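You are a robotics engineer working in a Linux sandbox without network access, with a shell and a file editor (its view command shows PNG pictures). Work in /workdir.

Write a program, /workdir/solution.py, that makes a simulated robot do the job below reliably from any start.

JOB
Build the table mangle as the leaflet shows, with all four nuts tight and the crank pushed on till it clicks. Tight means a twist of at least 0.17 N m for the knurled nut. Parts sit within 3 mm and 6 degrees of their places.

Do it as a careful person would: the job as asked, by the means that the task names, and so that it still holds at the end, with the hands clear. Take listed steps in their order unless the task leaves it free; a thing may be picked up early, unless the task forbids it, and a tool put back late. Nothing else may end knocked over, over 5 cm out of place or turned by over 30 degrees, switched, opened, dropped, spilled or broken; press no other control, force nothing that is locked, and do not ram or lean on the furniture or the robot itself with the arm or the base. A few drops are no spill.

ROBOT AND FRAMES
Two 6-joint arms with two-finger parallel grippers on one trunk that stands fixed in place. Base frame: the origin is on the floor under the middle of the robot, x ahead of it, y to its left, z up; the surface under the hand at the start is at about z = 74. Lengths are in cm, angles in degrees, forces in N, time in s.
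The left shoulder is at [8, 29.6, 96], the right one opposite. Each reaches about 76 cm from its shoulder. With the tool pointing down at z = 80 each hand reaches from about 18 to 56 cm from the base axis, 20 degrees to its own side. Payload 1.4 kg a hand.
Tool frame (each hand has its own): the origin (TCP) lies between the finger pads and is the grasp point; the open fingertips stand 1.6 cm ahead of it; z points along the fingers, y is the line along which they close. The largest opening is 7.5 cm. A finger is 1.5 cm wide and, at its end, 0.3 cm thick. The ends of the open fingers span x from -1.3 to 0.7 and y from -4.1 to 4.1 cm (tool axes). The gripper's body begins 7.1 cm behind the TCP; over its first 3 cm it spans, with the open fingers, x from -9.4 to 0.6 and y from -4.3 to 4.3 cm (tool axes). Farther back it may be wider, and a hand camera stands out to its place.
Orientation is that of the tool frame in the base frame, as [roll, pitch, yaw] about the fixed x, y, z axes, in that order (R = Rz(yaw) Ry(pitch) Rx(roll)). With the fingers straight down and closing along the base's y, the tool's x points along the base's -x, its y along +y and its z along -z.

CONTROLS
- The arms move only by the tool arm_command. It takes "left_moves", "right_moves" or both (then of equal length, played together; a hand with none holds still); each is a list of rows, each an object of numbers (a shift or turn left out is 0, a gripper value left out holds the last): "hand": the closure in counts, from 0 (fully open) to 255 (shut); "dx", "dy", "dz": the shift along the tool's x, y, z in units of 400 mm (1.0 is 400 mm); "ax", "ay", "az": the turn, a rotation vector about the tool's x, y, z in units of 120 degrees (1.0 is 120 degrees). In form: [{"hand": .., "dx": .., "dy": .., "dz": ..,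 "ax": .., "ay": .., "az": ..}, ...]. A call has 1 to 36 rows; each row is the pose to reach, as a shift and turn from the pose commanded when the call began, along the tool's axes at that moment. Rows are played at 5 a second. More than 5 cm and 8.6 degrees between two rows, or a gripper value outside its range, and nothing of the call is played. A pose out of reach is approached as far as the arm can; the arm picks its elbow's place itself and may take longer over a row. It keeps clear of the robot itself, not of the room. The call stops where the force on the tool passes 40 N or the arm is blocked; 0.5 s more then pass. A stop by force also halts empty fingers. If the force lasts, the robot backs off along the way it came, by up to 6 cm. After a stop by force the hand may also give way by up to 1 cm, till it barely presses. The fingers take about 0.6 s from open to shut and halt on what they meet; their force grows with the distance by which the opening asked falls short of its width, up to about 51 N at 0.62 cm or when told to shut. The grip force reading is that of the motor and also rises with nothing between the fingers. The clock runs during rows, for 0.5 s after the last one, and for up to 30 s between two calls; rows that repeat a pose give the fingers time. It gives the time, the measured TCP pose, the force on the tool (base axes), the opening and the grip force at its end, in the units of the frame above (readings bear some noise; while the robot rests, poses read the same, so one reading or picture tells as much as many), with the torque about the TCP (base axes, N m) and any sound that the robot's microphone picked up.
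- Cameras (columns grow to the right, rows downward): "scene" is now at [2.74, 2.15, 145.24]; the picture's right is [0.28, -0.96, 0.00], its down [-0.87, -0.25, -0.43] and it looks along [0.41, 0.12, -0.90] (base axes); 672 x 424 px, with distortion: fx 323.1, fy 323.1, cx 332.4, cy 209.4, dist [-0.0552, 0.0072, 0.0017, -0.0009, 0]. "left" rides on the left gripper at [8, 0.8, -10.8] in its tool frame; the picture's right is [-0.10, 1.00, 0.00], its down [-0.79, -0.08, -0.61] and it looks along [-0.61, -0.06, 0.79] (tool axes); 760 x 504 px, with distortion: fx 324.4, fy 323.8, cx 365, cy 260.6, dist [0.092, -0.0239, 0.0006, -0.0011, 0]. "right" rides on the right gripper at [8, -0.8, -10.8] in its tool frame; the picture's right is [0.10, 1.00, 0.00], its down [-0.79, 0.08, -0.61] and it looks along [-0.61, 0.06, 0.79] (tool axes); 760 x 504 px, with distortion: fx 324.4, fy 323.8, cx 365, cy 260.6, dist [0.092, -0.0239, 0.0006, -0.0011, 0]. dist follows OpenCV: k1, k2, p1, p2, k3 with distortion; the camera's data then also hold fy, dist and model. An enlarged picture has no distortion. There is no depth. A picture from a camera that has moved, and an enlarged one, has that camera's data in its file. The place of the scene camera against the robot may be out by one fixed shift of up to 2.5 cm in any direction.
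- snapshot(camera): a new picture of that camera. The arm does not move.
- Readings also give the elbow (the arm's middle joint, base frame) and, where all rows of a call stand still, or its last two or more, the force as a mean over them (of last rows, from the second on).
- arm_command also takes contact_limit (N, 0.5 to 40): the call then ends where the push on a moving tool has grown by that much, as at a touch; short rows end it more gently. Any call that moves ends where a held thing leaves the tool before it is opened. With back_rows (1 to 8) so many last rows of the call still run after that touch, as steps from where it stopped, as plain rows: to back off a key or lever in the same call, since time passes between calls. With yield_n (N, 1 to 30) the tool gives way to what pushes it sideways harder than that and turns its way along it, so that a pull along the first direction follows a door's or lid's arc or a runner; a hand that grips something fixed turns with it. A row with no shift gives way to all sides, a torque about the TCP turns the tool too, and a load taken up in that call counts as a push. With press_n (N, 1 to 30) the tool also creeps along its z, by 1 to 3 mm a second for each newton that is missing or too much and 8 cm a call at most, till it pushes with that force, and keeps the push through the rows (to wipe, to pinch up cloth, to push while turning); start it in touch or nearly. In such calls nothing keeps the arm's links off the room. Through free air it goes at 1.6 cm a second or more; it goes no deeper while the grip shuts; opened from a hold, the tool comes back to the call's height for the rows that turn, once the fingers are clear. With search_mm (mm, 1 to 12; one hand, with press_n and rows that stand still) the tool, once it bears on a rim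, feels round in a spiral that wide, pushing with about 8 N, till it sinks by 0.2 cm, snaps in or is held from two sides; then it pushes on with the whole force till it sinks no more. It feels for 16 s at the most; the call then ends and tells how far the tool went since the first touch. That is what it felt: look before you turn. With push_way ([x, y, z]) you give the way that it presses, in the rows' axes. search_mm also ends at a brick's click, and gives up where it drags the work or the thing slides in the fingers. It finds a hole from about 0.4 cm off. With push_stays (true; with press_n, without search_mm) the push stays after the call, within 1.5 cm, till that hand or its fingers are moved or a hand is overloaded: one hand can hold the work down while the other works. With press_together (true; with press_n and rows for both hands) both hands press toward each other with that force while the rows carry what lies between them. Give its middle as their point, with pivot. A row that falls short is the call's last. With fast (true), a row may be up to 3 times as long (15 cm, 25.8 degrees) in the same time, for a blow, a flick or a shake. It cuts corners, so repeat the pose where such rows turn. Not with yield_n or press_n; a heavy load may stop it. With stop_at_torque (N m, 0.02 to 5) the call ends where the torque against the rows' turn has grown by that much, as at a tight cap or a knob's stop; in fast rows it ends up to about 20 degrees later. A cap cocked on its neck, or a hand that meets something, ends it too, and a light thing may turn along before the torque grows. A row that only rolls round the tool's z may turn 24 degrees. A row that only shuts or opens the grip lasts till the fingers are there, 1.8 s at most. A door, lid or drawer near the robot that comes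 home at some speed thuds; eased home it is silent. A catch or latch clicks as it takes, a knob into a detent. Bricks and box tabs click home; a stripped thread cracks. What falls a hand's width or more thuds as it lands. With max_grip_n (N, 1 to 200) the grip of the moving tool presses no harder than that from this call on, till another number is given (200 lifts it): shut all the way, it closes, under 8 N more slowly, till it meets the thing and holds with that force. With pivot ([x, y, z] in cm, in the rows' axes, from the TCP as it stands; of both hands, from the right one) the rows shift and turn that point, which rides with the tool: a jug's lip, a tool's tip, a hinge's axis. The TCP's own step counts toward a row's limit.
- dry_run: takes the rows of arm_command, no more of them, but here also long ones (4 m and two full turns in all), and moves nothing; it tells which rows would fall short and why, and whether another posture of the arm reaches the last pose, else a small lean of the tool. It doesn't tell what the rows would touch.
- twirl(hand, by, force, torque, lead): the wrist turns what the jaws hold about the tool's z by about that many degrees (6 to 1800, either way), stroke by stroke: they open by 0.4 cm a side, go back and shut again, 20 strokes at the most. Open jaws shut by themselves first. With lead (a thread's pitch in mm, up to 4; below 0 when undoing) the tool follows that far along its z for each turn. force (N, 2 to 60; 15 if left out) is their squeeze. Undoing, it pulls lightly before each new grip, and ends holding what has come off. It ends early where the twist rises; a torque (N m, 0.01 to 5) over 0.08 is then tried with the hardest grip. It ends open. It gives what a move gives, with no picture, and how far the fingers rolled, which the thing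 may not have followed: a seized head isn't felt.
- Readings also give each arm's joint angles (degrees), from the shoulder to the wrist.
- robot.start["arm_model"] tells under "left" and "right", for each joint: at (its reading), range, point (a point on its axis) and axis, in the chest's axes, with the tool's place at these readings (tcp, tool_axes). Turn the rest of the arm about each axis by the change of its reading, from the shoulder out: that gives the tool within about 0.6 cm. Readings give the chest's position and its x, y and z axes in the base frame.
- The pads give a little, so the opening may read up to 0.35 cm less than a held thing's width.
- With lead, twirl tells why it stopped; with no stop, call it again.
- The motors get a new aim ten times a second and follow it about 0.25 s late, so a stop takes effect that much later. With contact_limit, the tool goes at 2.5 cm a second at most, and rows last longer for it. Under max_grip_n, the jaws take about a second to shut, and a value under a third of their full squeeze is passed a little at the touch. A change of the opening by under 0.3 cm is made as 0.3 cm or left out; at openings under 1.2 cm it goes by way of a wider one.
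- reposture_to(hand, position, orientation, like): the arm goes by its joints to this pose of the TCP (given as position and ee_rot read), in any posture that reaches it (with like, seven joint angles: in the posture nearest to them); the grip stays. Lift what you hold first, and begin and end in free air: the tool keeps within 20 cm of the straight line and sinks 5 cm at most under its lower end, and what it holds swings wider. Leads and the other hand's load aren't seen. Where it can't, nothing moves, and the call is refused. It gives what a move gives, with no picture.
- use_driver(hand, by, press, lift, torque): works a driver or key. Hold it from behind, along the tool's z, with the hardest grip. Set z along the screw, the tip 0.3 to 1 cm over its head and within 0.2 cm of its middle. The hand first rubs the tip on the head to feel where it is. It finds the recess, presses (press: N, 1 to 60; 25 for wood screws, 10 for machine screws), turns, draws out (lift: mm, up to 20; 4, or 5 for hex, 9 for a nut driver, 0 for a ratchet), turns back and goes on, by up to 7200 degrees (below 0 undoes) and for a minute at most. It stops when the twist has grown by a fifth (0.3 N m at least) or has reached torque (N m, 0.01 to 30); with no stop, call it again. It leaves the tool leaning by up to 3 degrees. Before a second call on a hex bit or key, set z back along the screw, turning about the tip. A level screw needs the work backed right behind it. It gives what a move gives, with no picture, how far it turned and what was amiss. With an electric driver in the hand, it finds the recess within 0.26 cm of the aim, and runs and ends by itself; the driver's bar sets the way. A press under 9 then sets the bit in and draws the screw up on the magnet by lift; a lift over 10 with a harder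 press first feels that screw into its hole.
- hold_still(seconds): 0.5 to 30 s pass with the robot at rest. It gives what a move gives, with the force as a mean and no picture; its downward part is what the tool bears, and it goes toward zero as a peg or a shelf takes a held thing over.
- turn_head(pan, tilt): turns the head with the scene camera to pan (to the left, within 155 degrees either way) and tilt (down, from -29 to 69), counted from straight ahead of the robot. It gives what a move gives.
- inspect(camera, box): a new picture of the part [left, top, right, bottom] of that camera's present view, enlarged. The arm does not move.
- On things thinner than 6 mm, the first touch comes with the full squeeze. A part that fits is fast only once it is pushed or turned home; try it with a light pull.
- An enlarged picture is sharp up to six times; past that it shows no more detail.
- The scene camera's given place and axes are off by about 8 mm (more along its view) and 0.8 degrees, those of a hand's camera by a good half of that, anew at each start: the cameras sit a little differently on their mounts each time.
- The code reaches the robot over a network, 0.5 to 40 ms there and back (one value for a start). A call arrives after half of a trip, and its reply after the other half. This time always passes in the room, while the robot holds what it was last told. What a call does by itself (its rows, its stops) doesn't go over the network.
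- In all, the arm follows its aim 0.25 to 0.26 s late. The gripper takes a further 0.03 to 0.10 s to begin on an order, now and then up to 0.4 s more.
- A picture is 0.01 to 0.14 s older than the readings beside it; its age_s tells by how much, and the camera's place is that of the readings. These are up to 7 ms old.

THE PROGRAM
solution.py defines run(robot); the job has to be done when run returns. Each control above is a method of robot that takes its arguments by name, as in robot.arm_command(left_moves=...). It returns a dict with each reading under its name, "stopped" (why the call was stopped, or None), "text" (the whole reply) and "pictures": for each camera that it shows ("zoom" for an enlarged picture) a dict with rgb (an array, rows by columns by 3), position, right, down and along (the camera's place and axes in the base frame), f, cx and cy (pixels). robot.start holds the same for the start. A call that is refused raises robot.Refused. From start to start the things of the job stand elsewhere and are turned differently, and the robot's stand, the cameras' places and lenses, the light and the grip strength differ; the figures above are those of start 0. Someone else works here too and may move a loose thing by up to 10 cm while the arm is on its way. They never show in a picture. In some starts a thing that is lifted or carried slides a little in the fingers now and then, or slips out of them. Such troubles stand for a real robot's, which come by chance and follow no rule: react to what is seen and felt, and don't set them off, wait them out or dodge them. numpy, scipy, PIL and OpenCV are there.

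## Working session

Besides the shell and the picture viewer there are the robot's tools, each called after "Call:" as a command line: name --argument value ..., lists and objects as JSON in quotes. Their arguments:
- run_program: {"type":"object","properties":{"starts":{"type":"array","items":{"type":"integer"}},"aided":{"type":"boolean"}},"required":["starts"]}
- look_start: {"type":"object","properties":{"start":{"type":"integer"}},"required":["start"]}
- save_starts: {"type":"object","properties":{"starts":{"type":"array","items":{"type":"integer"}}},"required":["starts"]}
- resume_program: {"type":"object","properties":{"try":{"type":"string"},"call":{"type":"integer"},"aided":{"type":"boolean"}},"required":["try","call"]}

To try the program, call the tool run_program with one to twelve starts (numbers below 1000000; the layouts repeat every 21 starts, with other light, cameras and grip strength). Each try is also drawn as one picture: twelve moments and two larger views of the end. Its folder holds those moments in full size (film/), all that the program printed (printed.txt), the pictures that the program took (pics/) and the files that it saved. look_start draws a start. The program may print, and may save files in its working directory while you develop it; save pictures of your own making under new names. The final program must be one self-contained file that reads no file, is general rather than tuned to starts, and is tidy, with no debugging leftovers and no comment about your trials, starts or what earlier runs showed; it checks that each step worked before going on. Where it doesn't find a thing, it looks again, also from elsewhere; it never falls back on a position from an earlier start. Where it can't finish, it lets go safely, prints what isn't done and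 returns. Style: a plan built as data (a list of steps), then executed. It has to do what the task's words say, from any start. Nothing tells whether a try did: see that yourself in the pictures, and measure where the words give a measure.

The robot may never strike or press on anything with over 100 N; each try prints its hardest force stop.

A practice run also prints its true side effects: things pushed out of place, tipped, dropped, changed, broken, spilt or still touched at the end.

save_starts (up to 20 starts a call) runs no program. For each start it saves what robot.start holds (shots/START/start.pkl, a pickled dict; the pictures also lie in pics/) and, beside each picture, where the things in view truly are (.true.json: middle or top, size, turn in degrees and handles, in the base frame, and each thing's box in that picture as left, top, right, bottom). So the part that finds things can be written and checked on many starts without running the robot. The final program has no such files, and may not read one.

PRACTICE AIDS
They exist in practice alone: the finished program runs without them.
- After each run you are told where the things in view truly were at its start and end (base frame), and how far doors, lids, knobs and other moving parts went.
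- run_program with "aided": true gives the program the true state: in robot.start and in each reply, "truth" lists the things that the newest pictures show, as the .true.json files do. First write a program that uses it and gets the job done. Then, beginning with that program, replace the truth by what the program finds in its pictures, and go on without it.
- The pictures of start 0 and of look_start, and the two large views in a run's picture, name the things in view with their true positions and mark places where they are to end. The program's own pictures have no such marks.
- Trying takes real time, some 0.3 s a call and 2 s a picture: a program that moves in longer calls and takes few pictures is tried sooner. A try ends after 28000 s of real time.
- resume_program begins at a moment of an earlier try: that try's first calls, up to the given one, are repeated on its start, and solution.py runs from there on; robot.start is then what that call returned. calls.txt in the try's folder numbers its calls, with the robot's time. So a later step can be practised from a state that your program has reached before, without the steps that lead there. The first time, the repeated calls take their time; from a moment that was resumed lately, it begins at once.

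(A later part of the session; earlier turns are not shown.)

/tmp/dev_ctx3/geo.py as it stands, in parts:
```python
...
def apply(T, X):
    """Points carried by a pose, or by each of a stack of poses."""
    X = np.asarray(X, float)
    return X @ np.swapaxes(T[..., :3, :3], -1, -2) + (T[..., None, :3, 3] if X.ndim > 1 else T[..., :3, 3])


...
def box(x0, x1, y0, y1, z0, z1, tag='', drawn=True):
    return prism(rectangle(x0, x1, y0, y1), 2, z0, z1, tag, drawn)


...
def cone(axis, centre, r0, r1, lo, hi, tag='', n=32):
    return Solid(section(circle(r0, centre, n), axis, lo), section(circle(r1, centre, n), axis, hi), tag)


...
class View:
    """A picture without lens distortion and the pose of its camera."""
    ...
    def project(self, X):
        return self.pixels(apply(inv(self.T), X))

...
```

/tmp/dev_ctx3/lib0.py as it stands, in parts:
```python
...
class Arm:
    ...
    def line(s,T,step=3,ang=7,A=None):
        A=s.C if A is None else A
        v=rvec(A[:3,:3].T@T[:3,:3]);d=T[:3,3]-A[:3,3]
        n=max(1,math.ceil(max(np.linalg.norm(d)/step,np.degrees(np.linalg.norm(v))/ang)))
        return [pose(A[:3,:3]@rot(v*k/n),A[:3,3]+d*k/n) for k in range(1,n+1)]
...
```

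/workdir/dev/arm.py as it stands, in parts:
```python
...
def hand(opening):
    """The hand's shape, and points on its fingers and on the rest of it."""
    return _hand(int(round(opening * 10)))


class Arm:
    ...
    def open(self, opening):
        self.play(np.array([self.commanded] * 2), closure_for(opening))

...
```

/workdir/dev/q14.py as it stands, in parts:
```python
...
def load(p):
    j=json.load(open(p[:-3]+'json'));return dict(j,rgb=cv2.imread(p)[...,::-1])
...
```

View /workdir/pics/m.png

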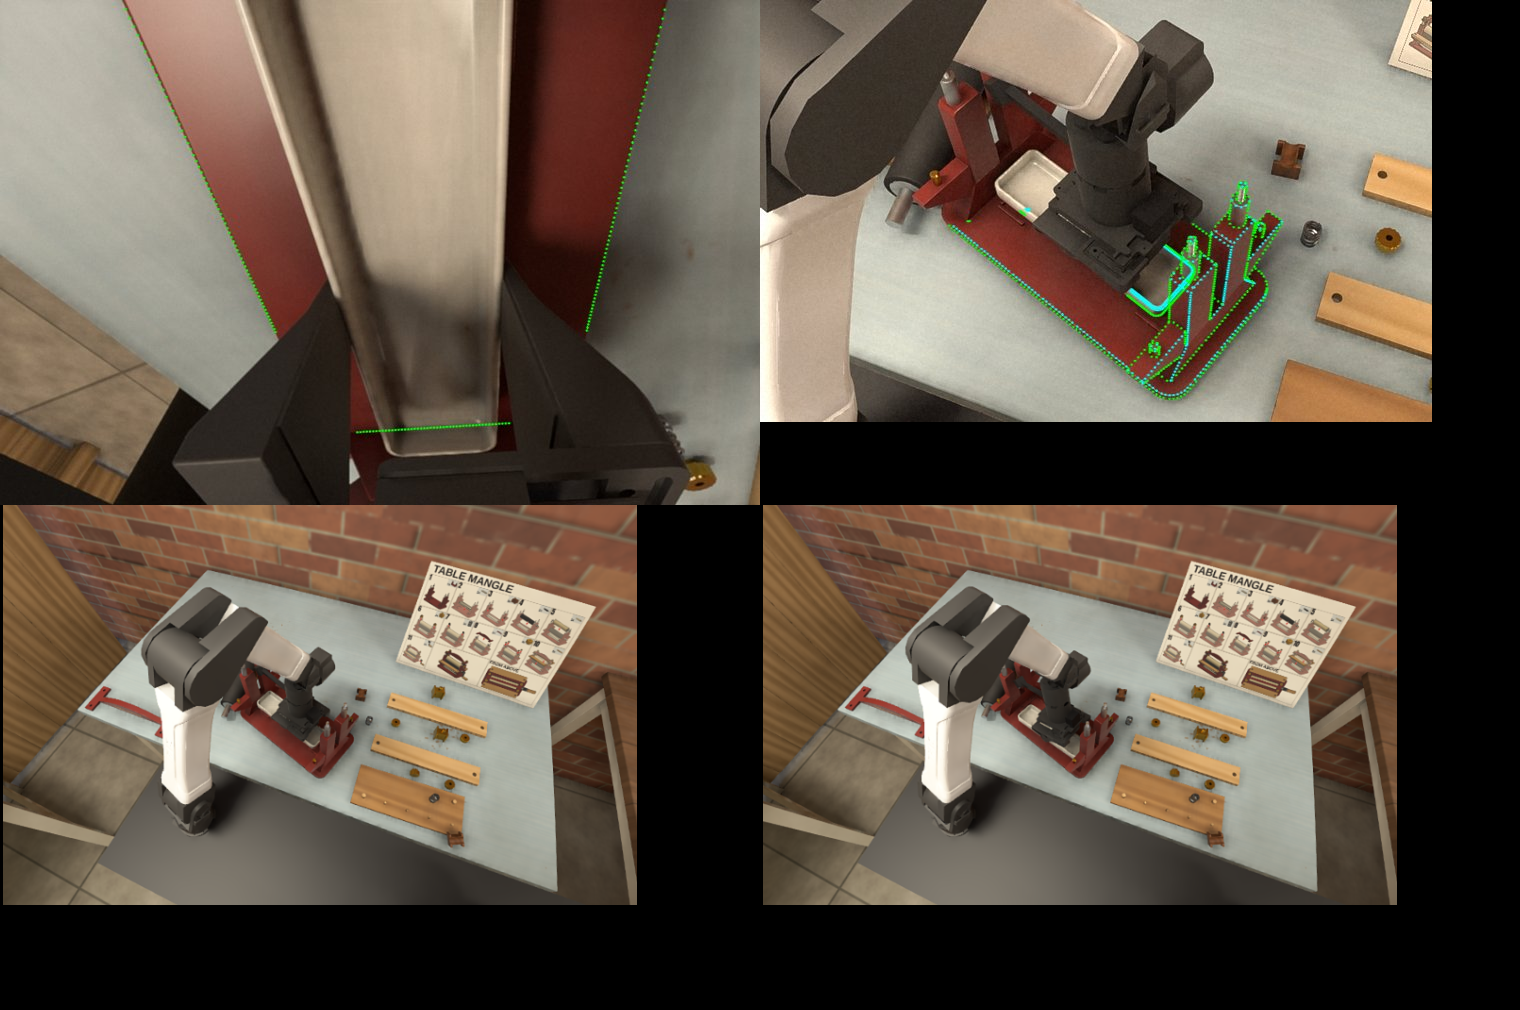

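```bash
cd /workdir/dev; cat > /workdir/dev/h1.py <<'EOF'
from devtools import *
import glob,sys
def dv(run,n):
    d='/workdir/runs/'+run;m=pickle.load(open(d+'/dbg/%03d.pkl'%n,'rb'))
    js=[(f,json.load(open(f))) for f in sorted(glob.glob(d+'/pics/*_zoom.json'))]
    ref=cv2.imread(d+'/dbg/%03d.jpg'%n).astype(float)
    c=[(np.abs(cv2.imread(f[:-4]+'png')-ref).mean(),f,j) for f,j in js if abs(j['f']-m['f'])<.6 and abs(j['cx']-m['c'][0])<.6 and abs(j['cy']-m['c'][1])<.6]
    _,f,j=min(c,key=lambda x:x[0]);v=View(dict(j,rgb=cv2.imread(f[:-4]+'png')[...,::-1]),m['T'])
    v.tool,v.items,v.width,v.file=m['tool'],m['items'],m['width'],f
    if v.tool is not None: v.cover=[(hand(v.width)[0],v.tool,.12)]
    return v
if __name__=='__main__':
  out=[]
  for run,n in [('037_start33',170),('037_start30',56),('037_start37',28),('037_start33',172),('037_start33',190),('037_start30',52)]:
    v=dv(run,n);tool_=next(t for t in (pickle.load(open('/workdir/runs/%s/dbg/%03d.pkl'%(run,k),'rb'))['tool'] for k in range(n,0,-1)) if t is not None)
    S=[box(-10, -7.3, -1.5, 1.5, -11.5, -8.6),box(-2, 7, -0.9, 0.9, -12.6, -11.2),box(6.8, 9.2, -1.8, 1.8, -12, -9.6),cone(2, (-4.4, 0), 2.8, 2.8, -14, -8.6, n=12)]
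    if len(sys.argv)>1: S=eval(sys.argv[1])
    c=v.project(apply(tool_,(3,0,-11)));k=3
    M=np.array([[k,0,250-k*c[0]],[0,k,250-k*c[1]]]);img=cv2.warpAffine((255*(v.rgb/255.)**.6).astype(np.uint8),M,(500,500),flags=cv2.INTER_CUBIC)
    for s in S:
        uv=(v.project(apply(tool_,s.corners))-c)*k+250
        for e in s.edges: cv2.line(img,tuple(int(a) for a in uv[e[0]]),tuple(int(a) for a in uv[e[1]]),(0,255,0),1,cv2.LINE_AA)
    out.append(img[...,::-1])
  cv2.imwrite('../pics/m.png',np.vstack([np.hstack(out[:3]),np.hstack(out[3:])]))
EOF
rm -f ../pics/m.png; python3 h1.py; sed -n '/^def fingers/,/^def [a-z]/p' kin.py space.py geo.py parts.py | head -40; grep -n "HAND_BALLS\|ROBOT_BODY =" -A3 kin.py space.py | head -30
```

```text
def fingers(opening):
    solids = []
    for s in (1, -1):
        cuts = [section(rectangle(back, FINGER_FRONT, s * (opening / 2 + inner), s * (opening / 2 + outer)), 2, z)
                for z, back, inner, outer in FINGER]
        solids += [Solid(a, b, 'finger') for a, b in zip(cuts, cuts[1:])]
        solids.append(box(-9.4, 0.64, s * (opening / 2 + 0.3), s * (opening / 2 + 2.5), -6.6, -5.1, 'finger', False))
    solids.append(box(-9.4, 0.64, -4.3, 4.3, -8.6, -6.4, drawn=False))
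    return solids


def skin(solids, spacing):
space.py:6:ROBOT_BODY = Shape([box(-4, 16, -42, 42, 79, 85)] + [cone(2, foot(side)[:2], 4.5, 4.5, 85, 99) for side in SIDES])
space.py-7-ROBOT_NECK = Shape([cone(2, (0, 0), 5, 5, 85, 152)])
space.py-8-
space.py-9-
```

View /workdir/pics/m.png

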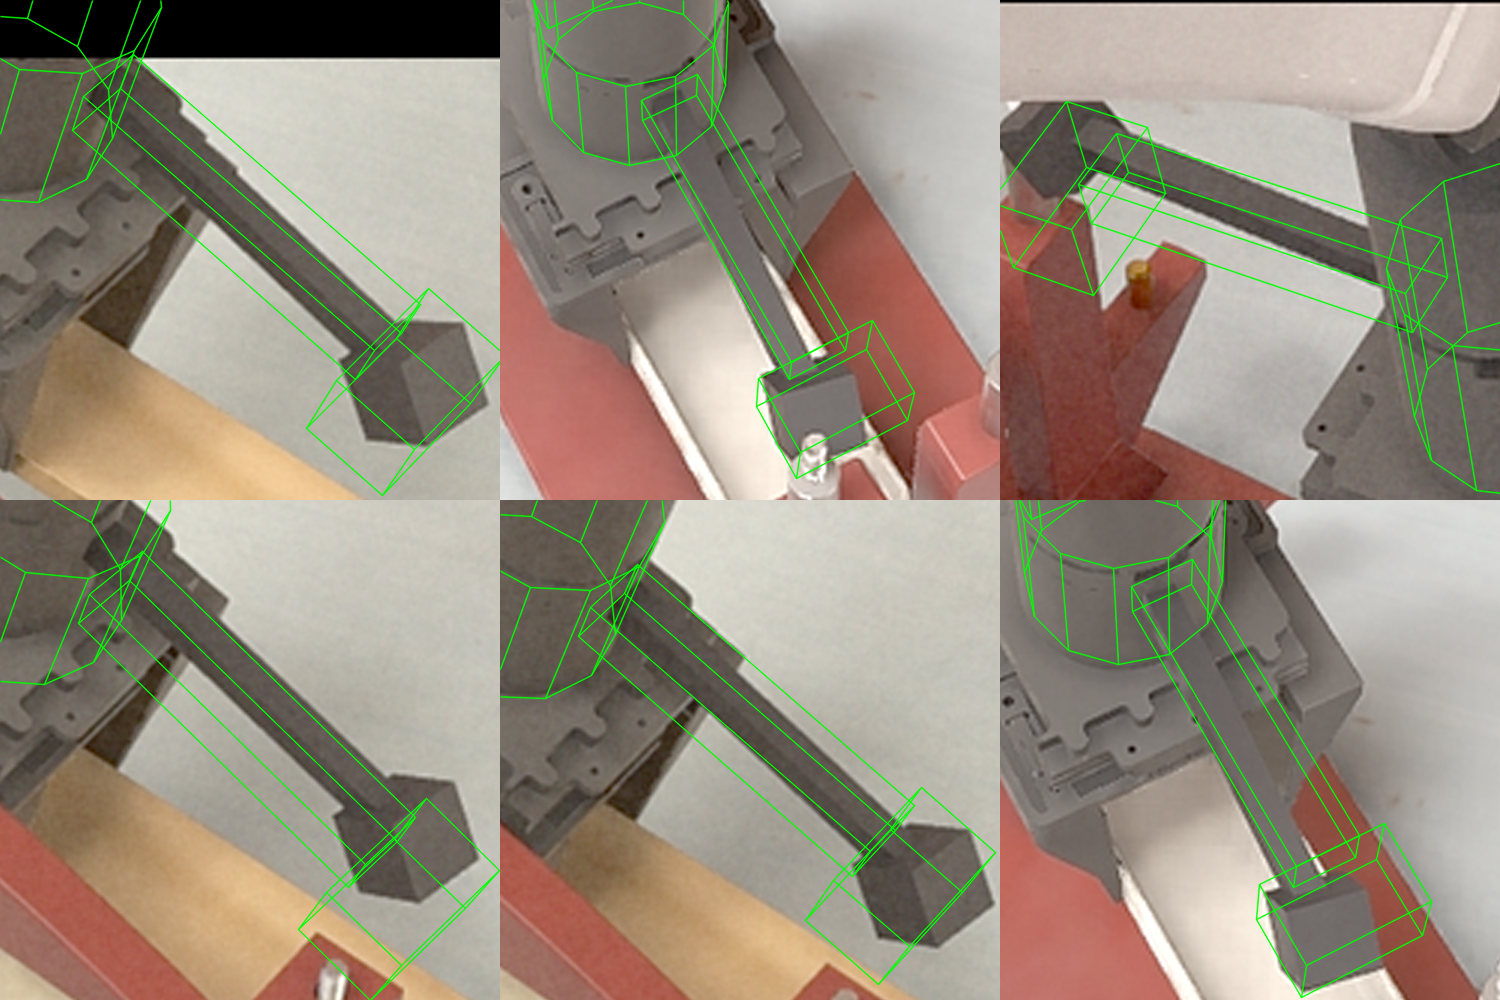

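```bash
cd /workdir/dev; rm -f ../pics/m.png; python3 h1.py "(lambda M:[Solid(apply(M,section(rectangle(-1.1,1.1,-1.1,1.1),2,-2.4)),apply(M,section(rectangle(-1.1,1.1,-1.1,1.1),2,-0.2))),tube(np.array([-4.4,0,-12.]),apply(M,np.array([0,0,-1.3])),0.55),box(-9.4, 0.64, -4.3, 4.3, -8.6, -6.4),box(-10, -7.3, -1.5, 1.5, -11.5, -8.6),cone(2, (-4.4, 0), 2.8, 2.8, -14, -8.6, n=12)])(pose(Rotation.from_matrix(np.array([[-0.10, 1.00, 0.00],[-0.79, -0.08, -0.61],[-0.61, -0.06, 0.79]]).T).as_matrix(),(8,.8,-10.8)))"; cat kin.py | sed -n '1,200p' | grep -v '^$' | head -110; cat space.py | sed -n '1,80p'
```

```text
from geo import *
# ---------------------------------------------------------------- the arms
SIDES = {'left': 1, 'right': -1}
RANGES = np.array([[-148, 173], [-88, 118], [2, 175], [-88, 88], [2, 178], [-118, 118]], float)
UPPER_ARM, FOREARM, WRIST = 26.4, math.hypot(24.5, 6), 7.4
TOOL_DOWN = pose(np.diag([-1., 1, -1]))
FULL_OPENING, TIP = 7.5, 1.55
# Cross sections of a finger: z, back edge x, inner and outer y counted from the pad.
FINGER = [(1.47, -0.1, 0, 0.2), (1.45, -0.39, 0, 0.25), (0.6, -1.19, 0, 0.39), (-0.4, -2.04, 0, 0.58),
          (-1.4, -2.87, 0, 0.81), (-2.2, -3.66, 0.1, 1.12), (-3.1, -4.5, 0.15, 1.52), (-4.2, -5.91, 0.25, 1.98),
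          (-5.1, -8.2, 0.29, 2.34)]
FINGER_FRONT = 0.64
def foot(side):
    """Where the arm's first axis stands, at the shoulder's height."""
    return np.array([6., 30 * SIDES[side], 96])
def tool(yaw=0., lean=0., roll=0., at=(0, 0, 0)):
    """Tool pose: fingers down, leaned forward about the closing line, rolled sideways, then yawed."""
    return shift(*at) @ turn_z(yaw) @ turn_y(-lean) @ turn_x(roll) @ TOOL_DOWN
def spin(axis, angle):
    R = np.zeros(np.shape(angle) + (3, 3))
    i, j = (axis + 1) % 3, (axis + 2) % 3
    R[..., axis, axis] = 1
    R[..., i, i] = R[..., j, j] = np.cos(angle)
    R[..., j, i] = np.sin(angle)
    R[..., i, j] = -R[..., j, i]
    return R
def chain(side, q):
    """Tool poses for joint angles in degrees (any leading shape), and centres of balls that wrap the arm."""
    s, a = SIDES[side], np.radians(q)
    base = spin(2, -s * a[..., 0])
    upper = base @ spin(1, a[..., 1])
    fore = upper @ spin(1, a[..., 2])
    wrist = fore @ spin(1, a[..., 3])
    R = wrist @ spin(0, -s * a[..., 4]) @ spin(1, a[..., 5]) @ np.array([[1., 0, 0], [0, 0, -s], [0, s, 0]])
    elbow = foot(side) + 2 * base[..., 0] + UPPER_ARM * upper[..., 2]
    fourth = elbow + fore @ np.array([-6, 0, 24.5])
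    fifth = fourth + WRIST * wrist[..., 2]
    T = np.zeros(R.shape[:-2] + (4, 4))
    T[..., :3, :3], T[..., :3, 3], T[..., 3, 3] = R, fifth + R @ np.array([4.4, 0, 16.63]), 1
    balls = [elbow, fourth, fifth, fifth - 3.5 * wrist[..., 0], fifth - 7 * wrist[..., 0]]
    balls += [elbow + fore @ np.array([-6, 0, k]) for k in (6., 12., 18.)] + [elbow - 9 * upper[..., 2]]
    return T, np.stack(balls, -2)
def solve_joints(side, T):
    """Joint angles for tool poses (any leading shape), and the room left to the nearest limit in degrees."""
    s = SIDES[side]
    x, z = T[..., :3, 0], T[..., :3, 2]
    wrist = T[..., :3, 3] - 16.63 * z - 4.4 * x - foot(side)
    azimuth = np.arctan2(wrist[..., 1], wrist[..., 0])
    out = np.stack([np.cos(azimuth), np.sin(azimuth), 0 * azimuth], -1)
    across = np.stack([-np.sin(azimuth), np.cos(azimuth), 0 * azimuth], -1)
    pitch = np.arctan2((z * out).sum(-1), z[..., 2])
    r = np.hypot(wrist[..., 0], wrist[..., 1]) - 2 - WRIST * np.sin(pitch)
    h = wrist[..., 2] - WRIST * np.cos(pitch)
    span = np.hypot(r, h)
    bend = np.arccos(np.clip((span ** 2 - UPPER_ARM ** 2 - FOREARM ** 2) / (2 * UPPER_ARM * FOREARM), -1, 1))
    q2 = np.arctan2(r, h) - np.arctan2(FOREARM * np.sin(bend), UPPER_ARM + FOREARM * np.cos(bend))
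    q3 = bend + math.atan2(6, 24.5)
    x0 = out * np.cos(pitch)[..., None] - np.sin(pitch)[..., None] * (0, 0, 1)
    q6 = -s * np.arctan2((np.cross(x0, x) * z).sum(-1), (x0 * x).sum(-1))
    q5 = np.arccos(np.clip(-s * (z * across).sum(-1), -1, 1))
    q = wrap(np.degrees(np.stack([-s * azimuth, q2, q3, pitch - q2 - q3, q5, q6], -1)))
    room = np.minimum(q - RANGES[:, 0], RANGES[:, 1] - q).min(-1)
    return q, np.minimum(room, 8 * (UPPER_ARM + FOREARM - span))
def fingers(opening):
    solids = []
    for s in (1, -1):
        cuts = [section(rectangle(back, FINGER_FRONT, s * (opening / 2 + inner), s * (opening / 2 + outer)), 2, z)
                for z, back, inner, outer in FINGER]
        solids += [Solid(a, b, 'finger') for a, b in zip(cuts, cuts[1:])]
        solids.append(box(-9.4, 0.64, s * (opening / 2 + 0.3), s * (opening / 2 + 2.5), -6.6, -5.1, 'finger', False))
    solids.append(box(-9.4, 0.64, -4.3, 4.3, -8.6, -6.4, drawn=False))
    return solids
def skin(solids, spacing):
    """Points that cover the surfaces of some solids."""
    points = []
    for solid in solids:
        a, b = np.split(solid.corners, 2)
        size = [np.linalg.norm(d, axis=-1).max() for d in (b - a, np.roll(solid.corners, 1, 0)[1:len(a)] - a[1:],
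                                                           np.diff(b, axis=0))]
        for t in np.linspace(0, 1, math.ceil(size[0] / spacing) + 1):
            rim = a + t * (b - a)
            inward = np.linalg.norm(rim - rim.mean(0), axis=1).max()
            for k in np.linspace(1, 0, math.ceil(inward / spacing) + 1) if t in (0, 1) else [1]:
                loop = rim.mean(0) + k * (rim - rim.mean(0))
                u = np.linspace(0, 1, math.ceil(2 * k * max(size[1:]) / spacing) + 1)[:, None, None]
                points.append((loop + u * (np.roll(loop, 1, 0) - loop)).reshape(-1, 3))
    points = np.vstack(points)
    cells = np.round(points / spacing).astype(int)
    outermost = np.argsort(-np.linalg.norm(points - points.mean(0), axis=1))
    return points[outermost[np.unique(cells[outermost], axis=0, return_index=True)[1]]]
from parts import *

# ---------------------------------------------------------------- free space

CELL, CORNER, CELLS = 0.2, np.array([-40., -90.]), (720, 1040)
ROBOT_BODY = Shape([box(-4, 16, -42, 42, 79, 85)] + [cone(2, foot(side)[:2], 4.5, 4.5, 85, 99) for side in SIDES])
ROBOT_NECK = Shape([cone(2, (0, 0), 5, 5, 85, 152)])


def cell_of(X):
    ij = np.round((X[..., :2] - CORNER) / CELL).astype(int)
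    return np.clip(ij[..., 0], 0, CELLS[0] - 1), np.clip(ij[..., 1], 0, CELLS[1] - 1)


def stamp(heights, shape, T):
    """Raises a height map to the top of a shape."""
    for solid in shape.solids:
        corners = apply(T, solid.corners)
        (i0, i1), (j0, j1) = cell_of(np.array([corners.min(0) - CELL, corners.max(0) + CELL]))
        x, y = np.ogrid[i0:i1 + 1, j0:j1 + 1]
        top, bottom = np.inf, -np.inf
        for a, b, c, d in solid.planes @ inv(T):
            z = (CELL / 2 * math.hypot(a, b) - d - a * (x * CELL + CORNER[0]) - b * (y * CELL + CORNER[1]))
            if c >= 0:
                top = np.minimum(top, z / max(c, 1e-6))
            else:
                bottom = np.maximum(bottom, z / min(c, -1e-6))
        top = np.where(top >= bottom, np.minimum(top, corners[:, 2].max()), 0)
        heights[i0:i1 + 1, j0:j1 + 1] = np.maximum(heights[i0:i1 + 1, j0:j1 + 1], top)


def disc(radius):
    n = int(radius + 0.5)
    return (np.hypot(*np.ogrid[-n:n + 1, -n:n + 1]) <= radius + 0.3).astype(np.uint8)


class Relief:
    """Height map of the table, the robot's trunk and some shapes."""

    def __init__(self, items):
        self.heights = np.full(CELLS, TABLE, np.float32)
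        for shape, T in items + [(ROBOT_BODY, np.eye(4)), (ROBOT_NECK, np.eye(4))]:
            stamp(self.heights, shape, T)
        self._swollen = {}

    def under(self, X, radius):
        """The greatest height within a radius of each point."""
        pool = 1 if radius < 1.5 else 4
        if radius not in self._swollen:
            heights = self.heights.reshape(CELLS[0] // pool, pool, -1, pool).max((1, 3))
            self._swollen[radius] = cv2.dilate(heights, disc(radius / CELL / pool))
        i, j = cell_of(X)
        return self._swollen[radius][i // pool, j // pool]

    def clear(self, X, radius, above=None):
        """Whether balls about the points (last but one axis) all stay above the relief."""
        return (X[..., 2] - (radius if above is None else above) > self.under(X, radius)).all(-1)


def line_of(a, b, pace):
    """Steps from a to b, both included, none longer than pace in any coordinate."""
    return np.linspace(a, b, max(1, math.ceil(np.max(np.abs(b - a) / pace))) + 1)


def find_route(a, b, free, pace, spread, rng, tries=500):
    """Corners of a short route from a to b along which free holds, or None."""
    def open_between(p, q):
        steps = line_of(p, q, pace)[1:-1]
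        return not len(steps) or (free(steps[::3]).all() and free(steps).all())

    def length(route):
        return np.linalg.norm(np.diff(route, axis=0) / pace, axis=1).sum()

    if open_between(a, b):
        return [a, b]
    trees = [([a], [0]), ([b], [0])]
    for n in range(tries):
        centres = a + rng.uniform(-0.1, 1.1, (24, 1)) * (b - a)
        samples = centres + rng.normal(size=centres.shape) * spread * (0.3 + min(1.5, n / 60))
        samples = samples[free(samples)]
```

View /workdir/pics/m.png

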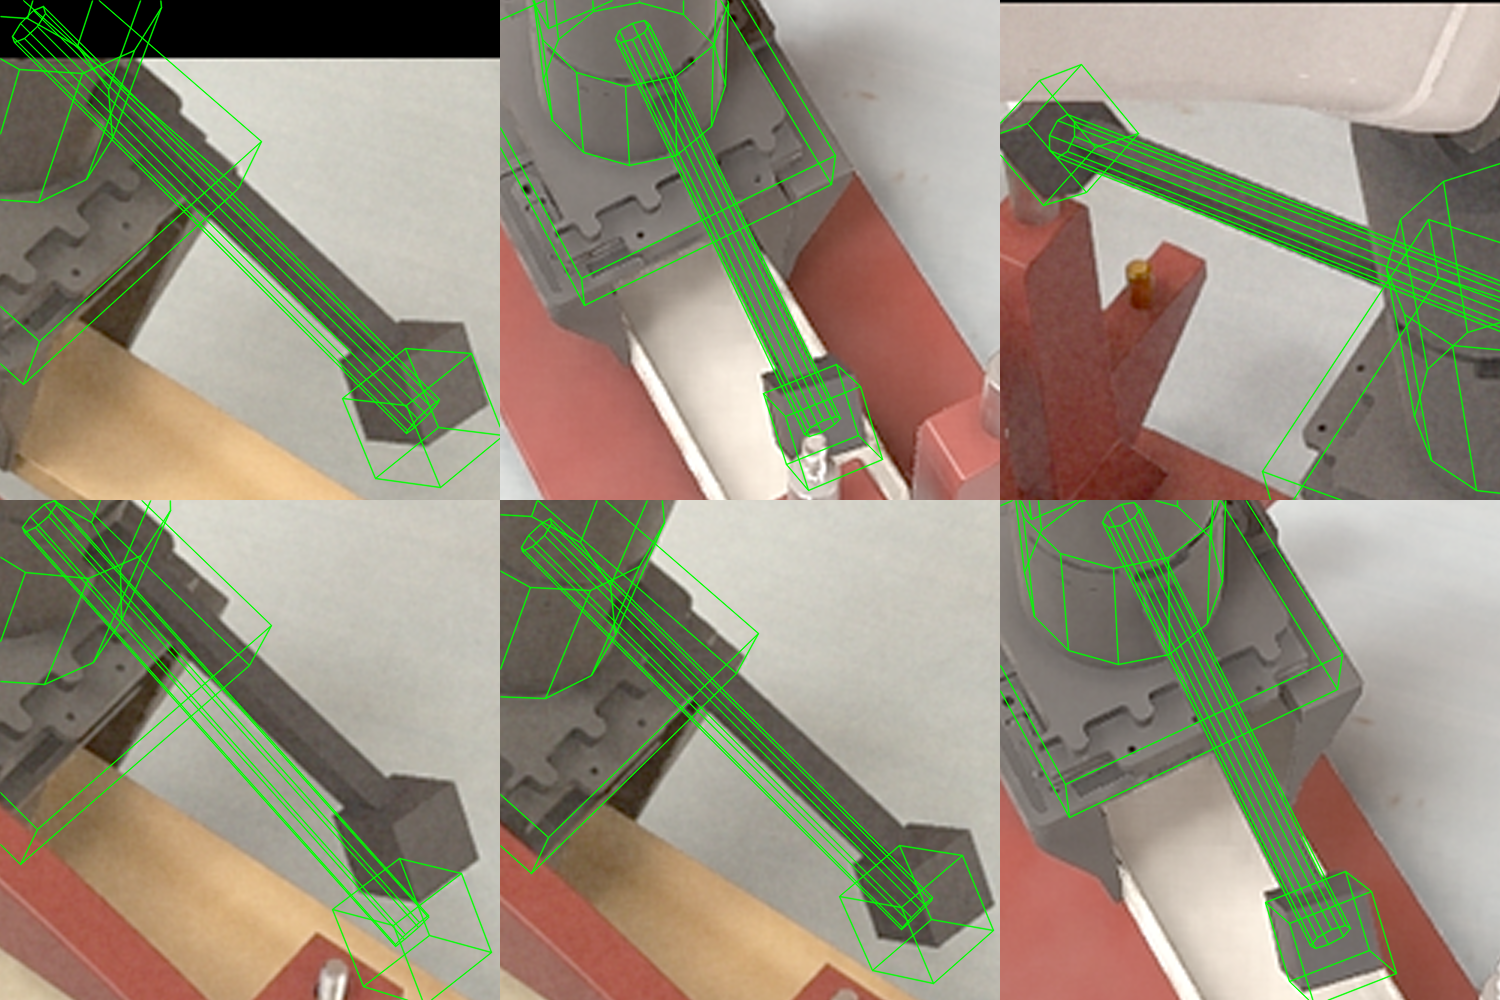

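```bash
cd /workdir/dev; sed -n '/^def twist/,/^def section/p' geo.py | grep -v '^$' | head -70; sed -n '/def find_mount/,$p' arm.py | tail -48; sed -n '1,50p' move.py; cat ed.py
```

```text
def twist(v):
    """Pose from a shift (cm) and a rotation vector (rad)."""
    return pose(rot(v[3:6]), v[:3])
def untwist(T):
    return np.concatenate([T[..., :3, 3], rvec(T)], -1)
def adjoint(T):
    """Carries a small twist from the frame T into the frame that T is given in."""
    R = T[:3, :3]
    return np.block([[R, np.cross(T[:3, 3], R.T).T], [np.zeros((3, 3)), R]])
def stiffness(shifts, turns, frame=None):
    """Information of a pose known to within these spreads (cm, degrees) along the axes of a frame set in it."""
    W = np.diag(np.r_[np.broadcast_to(shifts, 3), np.radians(np.broadcast_to(turns, 3))] ** -2.)
    A = np.eye(6) if frame is None else adjoint(inv(frame))
    return A.T @ W @ A
def between(A, B, step, degrees=360.):
    """Evenly spaced poses from A (left out) to B."""
    distance, angle = gap(A, B)
    n = max(1, math.ceil(max(distance / step, angle / degrees)))
    turn, way = rvec(inv(A) @ B), B[:3, 3] - A[:3, 3]
    return np.array([pose(A[:3, :3] @ rot(turn * k / n), A[:3, 3] + way * k / n) for k in range(1, n + 1)])
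def gap(A, B):
    """Distance (cm) and angle (degrees) between two poses."""
    cosine = (np.sum(A[:3, :3] * B[:3, :3]) - 1) / 2
    return float(np.linalg.norm(A[:3, 3] - B[:3, 3])), math.degrees(math.acos(min(1., max(-1., cosine))))
def heading(v):
    return math.degrees(math.atan2(v[1], v[0]))
def wrap(deg):
    return (deg + 180) % 360 - 180
# ---------------------------------------------------------------- shapes
class Solid:
    """Convex body spanned between two polygons with the same number of corners."""
    def __init__(self, a, b, tag='', drawn=True):
        a, b = np.asarray(a, float), np.asarray(b, float)
        n = len(a)
        self.tag, self.drawn, self.corners = tag, drawn, np.vstack([a, b])
        a1, b1 = np.roll(a, -1, 0), np.roll(b, -1, 0)
        normals = unit(np.vstack([np.cross(b1 - a, b - a1), np.cross(a, a1).sum(0), np.cross(b, b1).sum(0)]))
        points = np.vstack([(a + a1 + b + b1) / 4, a.mean(0), b.mean(0)])
        normals *= np.sign(((points - self.corners.mean(0)) * normals).sum(1))[:, None]
        self.planes = np.c_[normals, -(self.corners @ normals.T).max(0)]
        k = np.arange(n)
        self.edges = np.vstack([np.c_[k, (k + 1) % n, k, k * 0 + n],
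                                np.c_[k + n, (k + 1) % n + n, k, k * 0 + n + 1],
                                np.c_[k, k + n, k, (k - 1) % n]])
    def moved(self, T):
        a, b = np.split(apply(T, self.corners), 2)
        return Solid(a, b, self.tag, self.drawn)
def section(outline, axis, at):
                    information, pull = information + H, pull + g
                T = T @ twist(np.linalg.solve(information, pull))
        self.mount = inv(T) @ self.given_mount


HAND_BALLS = np.array([[0., 0, -1], [-6, 0, -6], [-1, 0, -6], [6.5, 0, -11], [-4.4, 0, -12]])


def closure_for(opening):
    return int(round(255 * (1 - min(opening, FULL_OPENING) / FULL_OPENING)))


def picture_box(camera, Y, spare):
    """The part of a camera's picture that shows points given in its frame, with some centimetres to spare."""
    Y = Y[Y[:, 2] > 1] if (Y[:, 2] > 1).any() else np.array([[0., 0, 1]])
    size = np.array(camera['rgb'].shape[1::-1], float)
    xy = (Y[:, :2] / Y[:, 2:]).clip(-1.3, 1.3)
    r2 = (xy ** 2).sum(1, keepdims=True)
    uv = xy * (1 + r2 * (camera['dist'][0] + r2 * camera['dist'][1])) * camera['f'] + (camera['cx'], camera['cy'])
    border = spare * camera['f'] / Y[:, 2:]
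    lo, hi = (uv - border).min(0).clip(0, size), (uv + border).max(0).clip(0, size)
    half = size / 2 * np.clip(((hi - lo) / size).max(), 1 / 6, 1)
    middle = ((lo + hi) / 2).clip(half, size - half)
    return [int(v) for v in np.round(np.r_[middle - half, middle + half])]


def fit_errors(arms, sightings):
    """Fits the arms' errors to sightings, and returns the shift and turn of the map that goes with them.

    A sighting is (arm, joint angles, pose of the tool on the map, root of its information)."""
    n = len(ERROR_SPREAD)
    groups = [(k, arm, *map(np.array, list(zip(*own))[1:]))
              for k, arm in enumerate(arms) for own in [[s for s in sightings if s[0] is arm]] if own]

    def correction(x):
        return shift(40 + x[-3], x[-2]) @ turn_z(x[-1]) @ shift(-40)

    def misfits(x):
        errors = x[:2 * n].reshape(2, n) * [ERROR_SIGNS[arm.side] for arm in arms] - ERROR_MEAN
        out = [((errors - errors[:, 3:6] @ ERROR_COUPLING) / ERROR_SPREAD).ravel(), x[2 * n:] / (3, 3, 1)]
        for k, arm, q, seen, roots in groups:
            e = (roots @ untwist(inv(correction(x) @ seen) @ arm.pose(q, x[k * n:k * n + n]))[..., None])[..., 0]
            out.append((e / (1 + (e ** 2).mean(1, keepdims=True) / 4) ** 0.35).ravel())
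        return np.concatenate(out)

    x = least_squares(misfits, np.r_[arms[0].errors, arms[1].errors, 0, 0, 0], x_scale='jac', max_nfev=40).x
    arms[0].errors, arms[1].errors = x[:n], x[n:2 * n]
    return correction(x)
from shop import *

# ---------------------------------------------------------------- moving things over the table

GYRATION, FRAME_FRICTION, RUN_UP = 13., 24., 6.
FINGERTIP = np.array([0.25, 0, 1.47])
STRIDES = 2 * np.exp(1j * np.radians(np.arange(0, 360, 15)))
LANE = Shape([box(-16.5, 16.5, -10.5, 10.5, 0, 8)])
FOOTPRINT = np.vstack([line_of(a, b, 1.6)[1:] for loop in [rounded(14.95, 7.43, 2)[::3]] for a, b in zip(loop, np.roll(loop, 1, 0))] +
                      [[(x, y) for x in (-13.3, -11.7, 11.7, 13.3) for y in (-9.4, 9.4)]]) @ (1, 1j)
HOLDS = np.array([x + 1j * y for x in (CHEEK, -CHEEK) for y in (2.4, -2.4, BOARD_PEG, -BOARD_PEG)])
HOLD_OF_GRIP = np.abs((FRAME.grips[:, :2, 3] @ (1, 1j))[:, None] - HOLDS).argmin(1)
MOVABLE = {RAIL: 1.5, PAN: 2.5, BOARD: 3., CRANK: 4., WOOD: 1., BRASS: 1., SPRING: 1., NUT: 1.}


def dragged(middle, facing, hold, step):
    """The frame after a short drag by one of its points. Places and directions on the table are complex numbers."""
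    lever = facing * hold
    turn = np.exp(1j * (step * lever.conj()).imag / (GYRATION ** 2 + np.abs(lever) ** 2))
    return middle + step + lever * (1 - turn), facing * turn


def drag_force(lever, step):
    """The force that makes the frame follow such a drag."""
    spin_rate = (step * lever.conj()).imag / (GYRATION ** 2 + np.abs(lever) ** 2)
    slide = step - 1j * spin_rate * lever
    return FRAME_FRICTION * slide / np.hypot(np.abs(slide), GYRATION * spin_rate)


def frame_pose(middle, facing):
    return on_table([middle.real, middle.imag, np.angle(facing, deg=True)])


def discomfort(middle, facing):
    """How badly a place of the frame suits the work of the left arm on it."""
    out = middle - foot('left')[:2] @ (1, 1j)
    studs = np.abs(out[..., None] + facing[..., None] * HOLDS[[0, 1, 4, 5]])
    skew = np.abs((facing * out.conj()).real) / np.abs(out)
    return ((np.maximum(0, studs - 40) / 6) ** 2 + (np.maximum(0, 26 - studs) / 3) ** 2).sum(-1) + (np.maximum(0, np.abs(out) - 37) / 3) ** 2 + (skew / 0.45) ** 2


@lru_cache(None)
def frame_grip_table(side):
    """For each hold, distance and heading of the frame, the grips that an arm can take, as bits."""
    distance, angle = np.meshgrid(np.arange(90.), np.radians(np.arange(0, 360, 5)), indexing='ij')
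    F = np.tile(np.eye(4), distance.shape + (1, 1))
    F[..., :3, :3], F[..., 0, 3], F[..., 1:3, 3] = spin(2, angle), foot(side)[0] + distance, (foot(side)[1], TABLE)
    table = np.zeros((len(HOLDS),) + distance.shape, np.int64)
    for g, hold in enumerate(HOLD_OF_GRIP):
        table[hold] |= (solve_joints(side, F @ FRAME.grips[g])[1] > 9) << np.sum(HOLD_OF_GRIP[:g] == hold)
def sub(f,a,b,n=1):
    f='/workdir/dev/'+f;s=open(f).read();assert a in s,(f,a);open(f,'w').write(s.replace(a,b) if n==0 else s.replace(a,b,n))
def cut(f,a,b,new):
    f='/workdir/dev/'+f;s=open(f).read();i=s.index(a);j=s.index(b,i+1) if b else len(s);open(f,'w').write(s[:i]+new+s[j:])
```

```bash
cd /workdir; for s in 33 30 37; do ./L 037_start$s | grep -E ' fitted ' | cut -c1-90; done | sort -k3,3 -s | awk '{$1="";$2="";print}' | paste - - | cut -c1-150; ./L 037_start32 119 175 ' (frame|side|refine|rest) ' | cut -c1-200
```

```text
  brass .79 [.02 .20 -.06 1.51 .45 .64] #105	  brass .68 [.01 .01 .01 .81 .26 .30] #118
  brass .71 [.02 .07 -.06 1.56 -.28 .01] #202	  brass .77 [0 .08 .01 .44 .48 -.31] #212
  brass .70 [.13 .01 .39 -.07 -1.47 -.65] #103	  brass .75 [.03 .13 -.04 1.83 -.99 .42] #115
  drip pan .27 [.33 .11 .28 -1.21 -1.88 .24] #43	  drip pan .57 [-.05 .23 .33 5.55 -.09 1.60] #141
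  drip pan .64 [-.08 -.05 -.02 -1.85 -.15 .01] #50	  drive roller .64 [-.25 -.03 -.06 -.01 -.50 -.11] #79
  drive roller .68 [.25 -.12 .10 -.73 -.60 .17] #179	  drive roller .78 [.17 -.02 -.01 -1.78 -.07 -.11] #81
  feed board .64 [-.09 .06 .81 .33 3.37 -.07] #192	  feed board .75 [.12 .02 -.05 -.59 -.10 -.07] #273
  feed board .72 [-.07 -.02 -.05 -2.20 -.20 .06] #196	  nut .29 [.02 -.02 .77 .01 -.48 0] #154
  nut .74 [-.01 -.03 -.02 -.73 1.28 .33] #251	  nut .16 [-.14 -.04 .75 -.03 -1.23 -.08] #171
  spring .70 [-.02 -.10 -.19 -.39 -2.14 -.07] #128	  spring .66 [-.02 .06 -.03 -.24 -2.89 -.19] #136
  spring .69 [-.14 .01 -.04 -2.48 .19 .26] #225	  spring .71 [.39 .06 -.16 .63 .06 .65] #233
  spring .57 [.01 -.05 -.17 1.13 .58 -.34] #127	  spring .70 [-.08 .07 -.04 -1.37 -.86 .49] #145
  top roller .65 [-.13 .01 .17 .17 -1.43 .03] #95	  top rail .57 [.01 -.03 .10 .43 .25 .04] #144
  top roller .77 [.22 .11 .11 -1.05 .16 -.21] #189	  top rail .66 [-.08 .04 .30 -.44 .87 .04] #243
  top roller .69 [0 .06 .01 -4.77 .05 -.10] #93	  top rail .60 [.08 -.08 .11 .39 -.40 .04] #155
  wood .63 [.03 -.13 .30 -.74 -.53 .48] #56	  wood .57 [-.03 -.02 -.01 -1.23 .06 -.08] #69
  wood .60 [.04 .04 .08 -.02 -.42 -.69] #157	  wood .63 [-.04 -.01 .08 .24 -.03 .22] #167
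  wood .66 [.08 -.16 .35 -.28 -1.90 -1.27] #58	  wood .65 [.03 -.05 .11 -.41 -.25 .17] #71
c119 STATE map t=230 real=328
c119 STEP 0 set_up frame
c119 ways 3.17 2
c119 way [(4, 180, 16), (2, 150, 4)] ['top rail']
c119 nudge top rail .28 right [3.76 -1.37 0] [-2.80 .92 .88] [.20 .12 -.97]
c122 REPLY arm_command {} t: 251.7 | stops so far: 1 | stopped in row 13 (right hand): the arm was blocked (hand on something outside); the commanded pose is now the meas
c122 TROUBLE the right arm was stopped: stopped in row 13 (right hand): the arm was blocked (hand on something outside); the commanded pose is now the measured one
c123 ways 3.17 2
c123 way [(4, 180, 16), (2, 150, 4)] ['top rail']
c123 nudge top rail .27 left [3.76 -1.37 0] [-3.04 1.46 .22] [0 .08 -1.00]
c126 TROUBLE no free way for the left arm
c126 ways 3.17 2
c126 way [(4, 180, 16), (2, 150, 4)] ['top rail']
c126 nudge top rail .25 right [3.76 -1.37 0] [-2.19 .80 .64] [.02 .19 -.98]
c130 confirm top rail .49
c134 nudged [3.86 -1.25 -.40] [.10 2.00 1.40]
c135 TROUBLE no grip is to be had on the top rail
c135 ways 1.67 2
c135 way [(4, 180, 16), (2, 150, 4)] []
c149 drag -17.32 -2.35 [9.70 .20 -.10] [.09 -.20 .02] 1.99 [-.51 -.34 -.27] [.07 1.02 -.86] TRUE [.15 -.14 -.13] -.47 tilt 0
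c151 drag -17.55 -3.46 [14.60 -1.80 .20] [.45 -.20 .35] 1.99 [-.24 -.40 -.22] [-.17 .42 -.54] TRUE [.40 -.16 -.14] -.11 tilt 0
c153 drag -17.84 -4.43 [16.00 -2.20 .40] [.51 -.19 .28] 1.99 [-.31 -.35 -.23] [-.22 .58 -.97] TRUE [.47 -.11 -.15] .19 tilt 0
c155 drag -18.20 -5.24 [20 3.30 .30] [.02 .12 -.22] 1.99 [-.17 -.27 -.24] [-.08 .43 -.77] TRUE [.69 .09 -.16] -.60 tilt 0
c157 drag -18.60 -5.87 [19.80 4.50 1.00] [-.26 -.28 -.31] 1.99 [-.04 -.15 -.23] [-.06 .17 -.65] TRUE [.85 .16 -.17] -.49 tilt 0
c159 drag -19.02 -6.33 [23.40 6.70 .40] [-.38 .22 -.46] 1.99 [.07 -.05 -.24] [.09 .28 -.48] TRUE [1.07 .26 -.18] -.51 tilt 0
c161 drag -19.46 -6.64 [24.70 8.20 -1.00] [-.59 .13 -.59] 1.99 [.07 .08 -.23] [.19 -.03 -.38] TRUE [1.14 .30 -.19] -.67 tilt 0
c163 drag -19.89 -6.80 [26.40 7.30 -.20] [-.43 .37 -.56] 2.02 [.19 .21 -.21] [.50 -.24 .09] TRUE [1.37 .48 -.20] .02 tilt 0
c165 drag -20.31 -6.85 [26.10 7.20 -.70] [-.43 .32 -.56] 2.02 [0 .35 -.18] [.65 -.31 -.12] TRUE [1.26 .46 -.21] -.46 tilt 0
c172 dragged [.71 .58 -.58] TRUE [.31 -.16 -.20] .13 tilt 0
c172 ways .77 1
c172 way [(2, 165, 6)] []
```

```bash
cd /workdir; ./L 037_start32 172 230 ' (frame|side|refine|rest|drag) ' | cut -c1-170;  ./L 037_start32 172 190 ' (side|refine|rest) ' | cut -c1-170; for s in 33 30 37; do ./L 037_start$s 0 345 | grep -E ' (way|dragged|crank end|nudge|legs) ' | head -14| cut -c1-130; done
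```

```text
c172 dragged [.71 .58 -.58] TRUE [.31 -.16 -.20] .13 tilt 0
c172 ways .77 1
c172 way [(2, 165, 6)] []
c179 REPLY arm_command {'contact_limit': 16.0} t: 381.1 | stops so far: 1 | stopped in row 7 (left hand): the force on the tool changed by as much as was asked; the comma
c184 dragged [2.92 -1.94 -12.98] TRUE [.09 -.06 -.20] .64 tilt 0
c184 ways .81 1
c184 way [(2, 165, 6)] []
c191 REPLY arm_command {'contact_limit': 16.0} t: 396.0 | stops so far: 1 | stopped in row 8 (left hand): the force on the tool changed by as much as was asked; the comma
c196 dragged [2.69 -1.79 -12.47] TRUE [.09 -.08 -.20] .60 tilt 0
c196 ways .81 1
c196 way [(2, 165, 6)] []
c203 REPLY arm_command {'contact_limit': 16.0} t: 410.9 | stops so far: 1 | stopped in row 7 (left hand): the force on the tool changed by as much as was asked; the comma
c208 dragged [2.70 -1.81 -12.51] TRUE [.07 -.09 -.20] .61 tilt 0
c208 ways .81 1
c208 way [(2, 165, 6)] []
c215 REPLY arm_command {'contact_limit': 16.0} t: 425.6 | stops so far: 1 | stopped in row 7 (left hand): the force on the tool changed by as much as was asked; the comma
c220 dragged [2.68 -1.78 -12.46] TRUE [.08 -.13 -.20] .57 tilt 0
c220 ways .80 1
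c220 way [(2, 165, 6)] []
c227 REPLY arm_command {'contact_limit': 16.0} t: 440.3 | stops so far: 1 | stopped in row 6 (left hand): the force on the tool changed by as much as was asked; the comma
c172 dragged [.71 .58 -.58] TRUE [.31 -.16 -.20] .13 tilt 0
c172 ways .77 1
c172 way [(2, 165, 6)] []
c175 frame .66 [-.09 -.27 -.15 .41 -.03 -.65] #23
c178 frame .69 [-.04 .04 .04 .07 .04 -.03] #24
c179 REPLY arm_command {'contact_limit': 16.0} t: 381.1 | stops so far: 1 | stopped in row 7 (left hand): the force on the tool changed by as much as was asked; the comma
c179 frame grip left 45 2.73 [.41 -.14 -.65 .52 .95 -.27] [.40 .60 -.70]
c183 frame .67 [.16 -.01 -.03 -.09 -.01 .18] #25
c184 dragged [2.92 -1.94 -12.98] TRUE [.09 -.06 -.20] .64 tilt 0
c184 ways .81 1
c184 way [(2, 165, 6)] []
c187 frame .66 [-.05 -.02 -.17 .39 -.02 .02] #26
c190 frame .67 [-.09 .03 .03 .09 .04 -.16] #27
c112 way [(3, -135, 22), (5, 150, 10)] ['top rail']
c112 legs top rail 1 1.05 left leans -.20 0 [30.67 19.16 75.87] [25.00 68.00 74.00]
c130 way [(3, -135, 22), (5, 150, 10)] []
c130 way [(3, -149, 16), (3, -105, 8), (7, 165, 12)] []
c163 dragged [3.70 3.22 1.35] TRUE [-.02 -.03 -.20] .37 tilt 0
c163 way [(0, -120, 10), (5, 150, 12)] []
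c193 dragged [3.08 2.88 -2.64] TRUE [-.29 .19 -.20] .08 tilt 0
c193 way [(1, -75, 4), (5, 165, 14)] []
c217 dragged [-.68 .77 -.28] TRUE [.13 -.30 -.20] -.39 tilt 0
c217 way [(5, 165, 14)] []
c248 dragged [1.10 1.60 2.15] TRUE [.18 .13 -.20] .77 tilt 0
c248 way [] []
c248 crank end [36.62 22.57 -109.77] [1.38 0 .16] 1.54
c248 crank end [36.62 22.57 70.23] [3.27 0 .16] 3.44
c116 way [(4, 150, 22), (4, 180, 12), (6, -120, 10)] ['top rail', 'brass', 'nut', 'spring']
c116 legs nut 1 1.55 right leans -.05 0 [26.45 5.94 74.80] [31.00 -38.00 74.00]
c133 way [(4, 150, 22), (4, 180, 12), (6, -120, 10)] ['top rail', 'brass', 'spring']
c133 legs spring 1 3.45 right leans .17 0 [32.36 -.77 75.30] [44.00 -35.00 74.00]
c148 way [(4, 150, 22), (4, 180, 12), (6, -120, 10)] ['top rail', 'brass']
c148 legs brass 1 1.61 left leans 14.98 15.00 [49.41 6.56 76.09] [27.00 74.00 73.95]
c165 way [(4, 150, 22), (4, 180, 12), (6, -120, 10)] ['top rail']
c165 legs top rail 1 1.33 left leans 4.52 5.00 [36.92 19.19 75.86] [49.00 52.00 74.00]
c181 way [(4, 150, 22), (4, 180, 12), (6, -120, 10)] []
c220 dragged [.43 -.80 -1.88] TRUE [.11 -.30 -.20] -.26 tilt 0
c220 way [(4, 165, 14), (6, -105, 12), (2, 165, 6)] []
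c251 dragged [.99 .96 2.33] TRUE [.01 -.41 -.20] -.76 tilt 0
c251 way [(7, 180, 4), (6, -105, 14)] []
c266 dragged [2.89 .50 5.98] TRUE [-.07 .22 -.20] -.19 tilt 0
c104 way [(6, 165, 12)] []
c117 dragged [5.55 -.69 25.90] TRUE [.07 .28 -.20] .33 tilt 0
c117 way [(4, 165, 12)] []
c146 dragged [-.20 -1.96 -2.38] TRUE [.23 .14 -.20] .44 tilt 0
c146 way [] []
c146 crank end [41.37 20.76 79.56] [2.56 0 .16] 2.72
c146 crank end [41.37 20.76 -100.44] [.60 0 .16] .77
c147 legs drip pan 1 .68 left leans 4.97 5.00 [31.15 66.54 75.00] [41.37 20.76 75.40]
c169 legs drip pan 1 .67 left leans 5.00 4.61 [31.00 65.00 75.00] [41.41 20.91 75.26]
c190 legs drip pan 1 .77 left leans 5.00 5.16 [31.00 65.00 75.00] [41.12 20.98 75.34]
c222 legs wood 1 4.83 left leans 14.97 15.00 [46.12 -4.33 75.10] [39.52 8.43 87.19]
c249 legs wood 2 11.84 left leans .04 0 [21.40 .41 75.10] [22.00 57.00 74.00]
c265 legs wood 1 2.72 left leans 15.00 14.75 [22.00 57.00 75.10] [43.84 33.19 87.29]
c295 legs drive roller 1 .03 left leans -.47 -.21 [43.70 42.94 77.34] [41.55 20.86 82.18]
```

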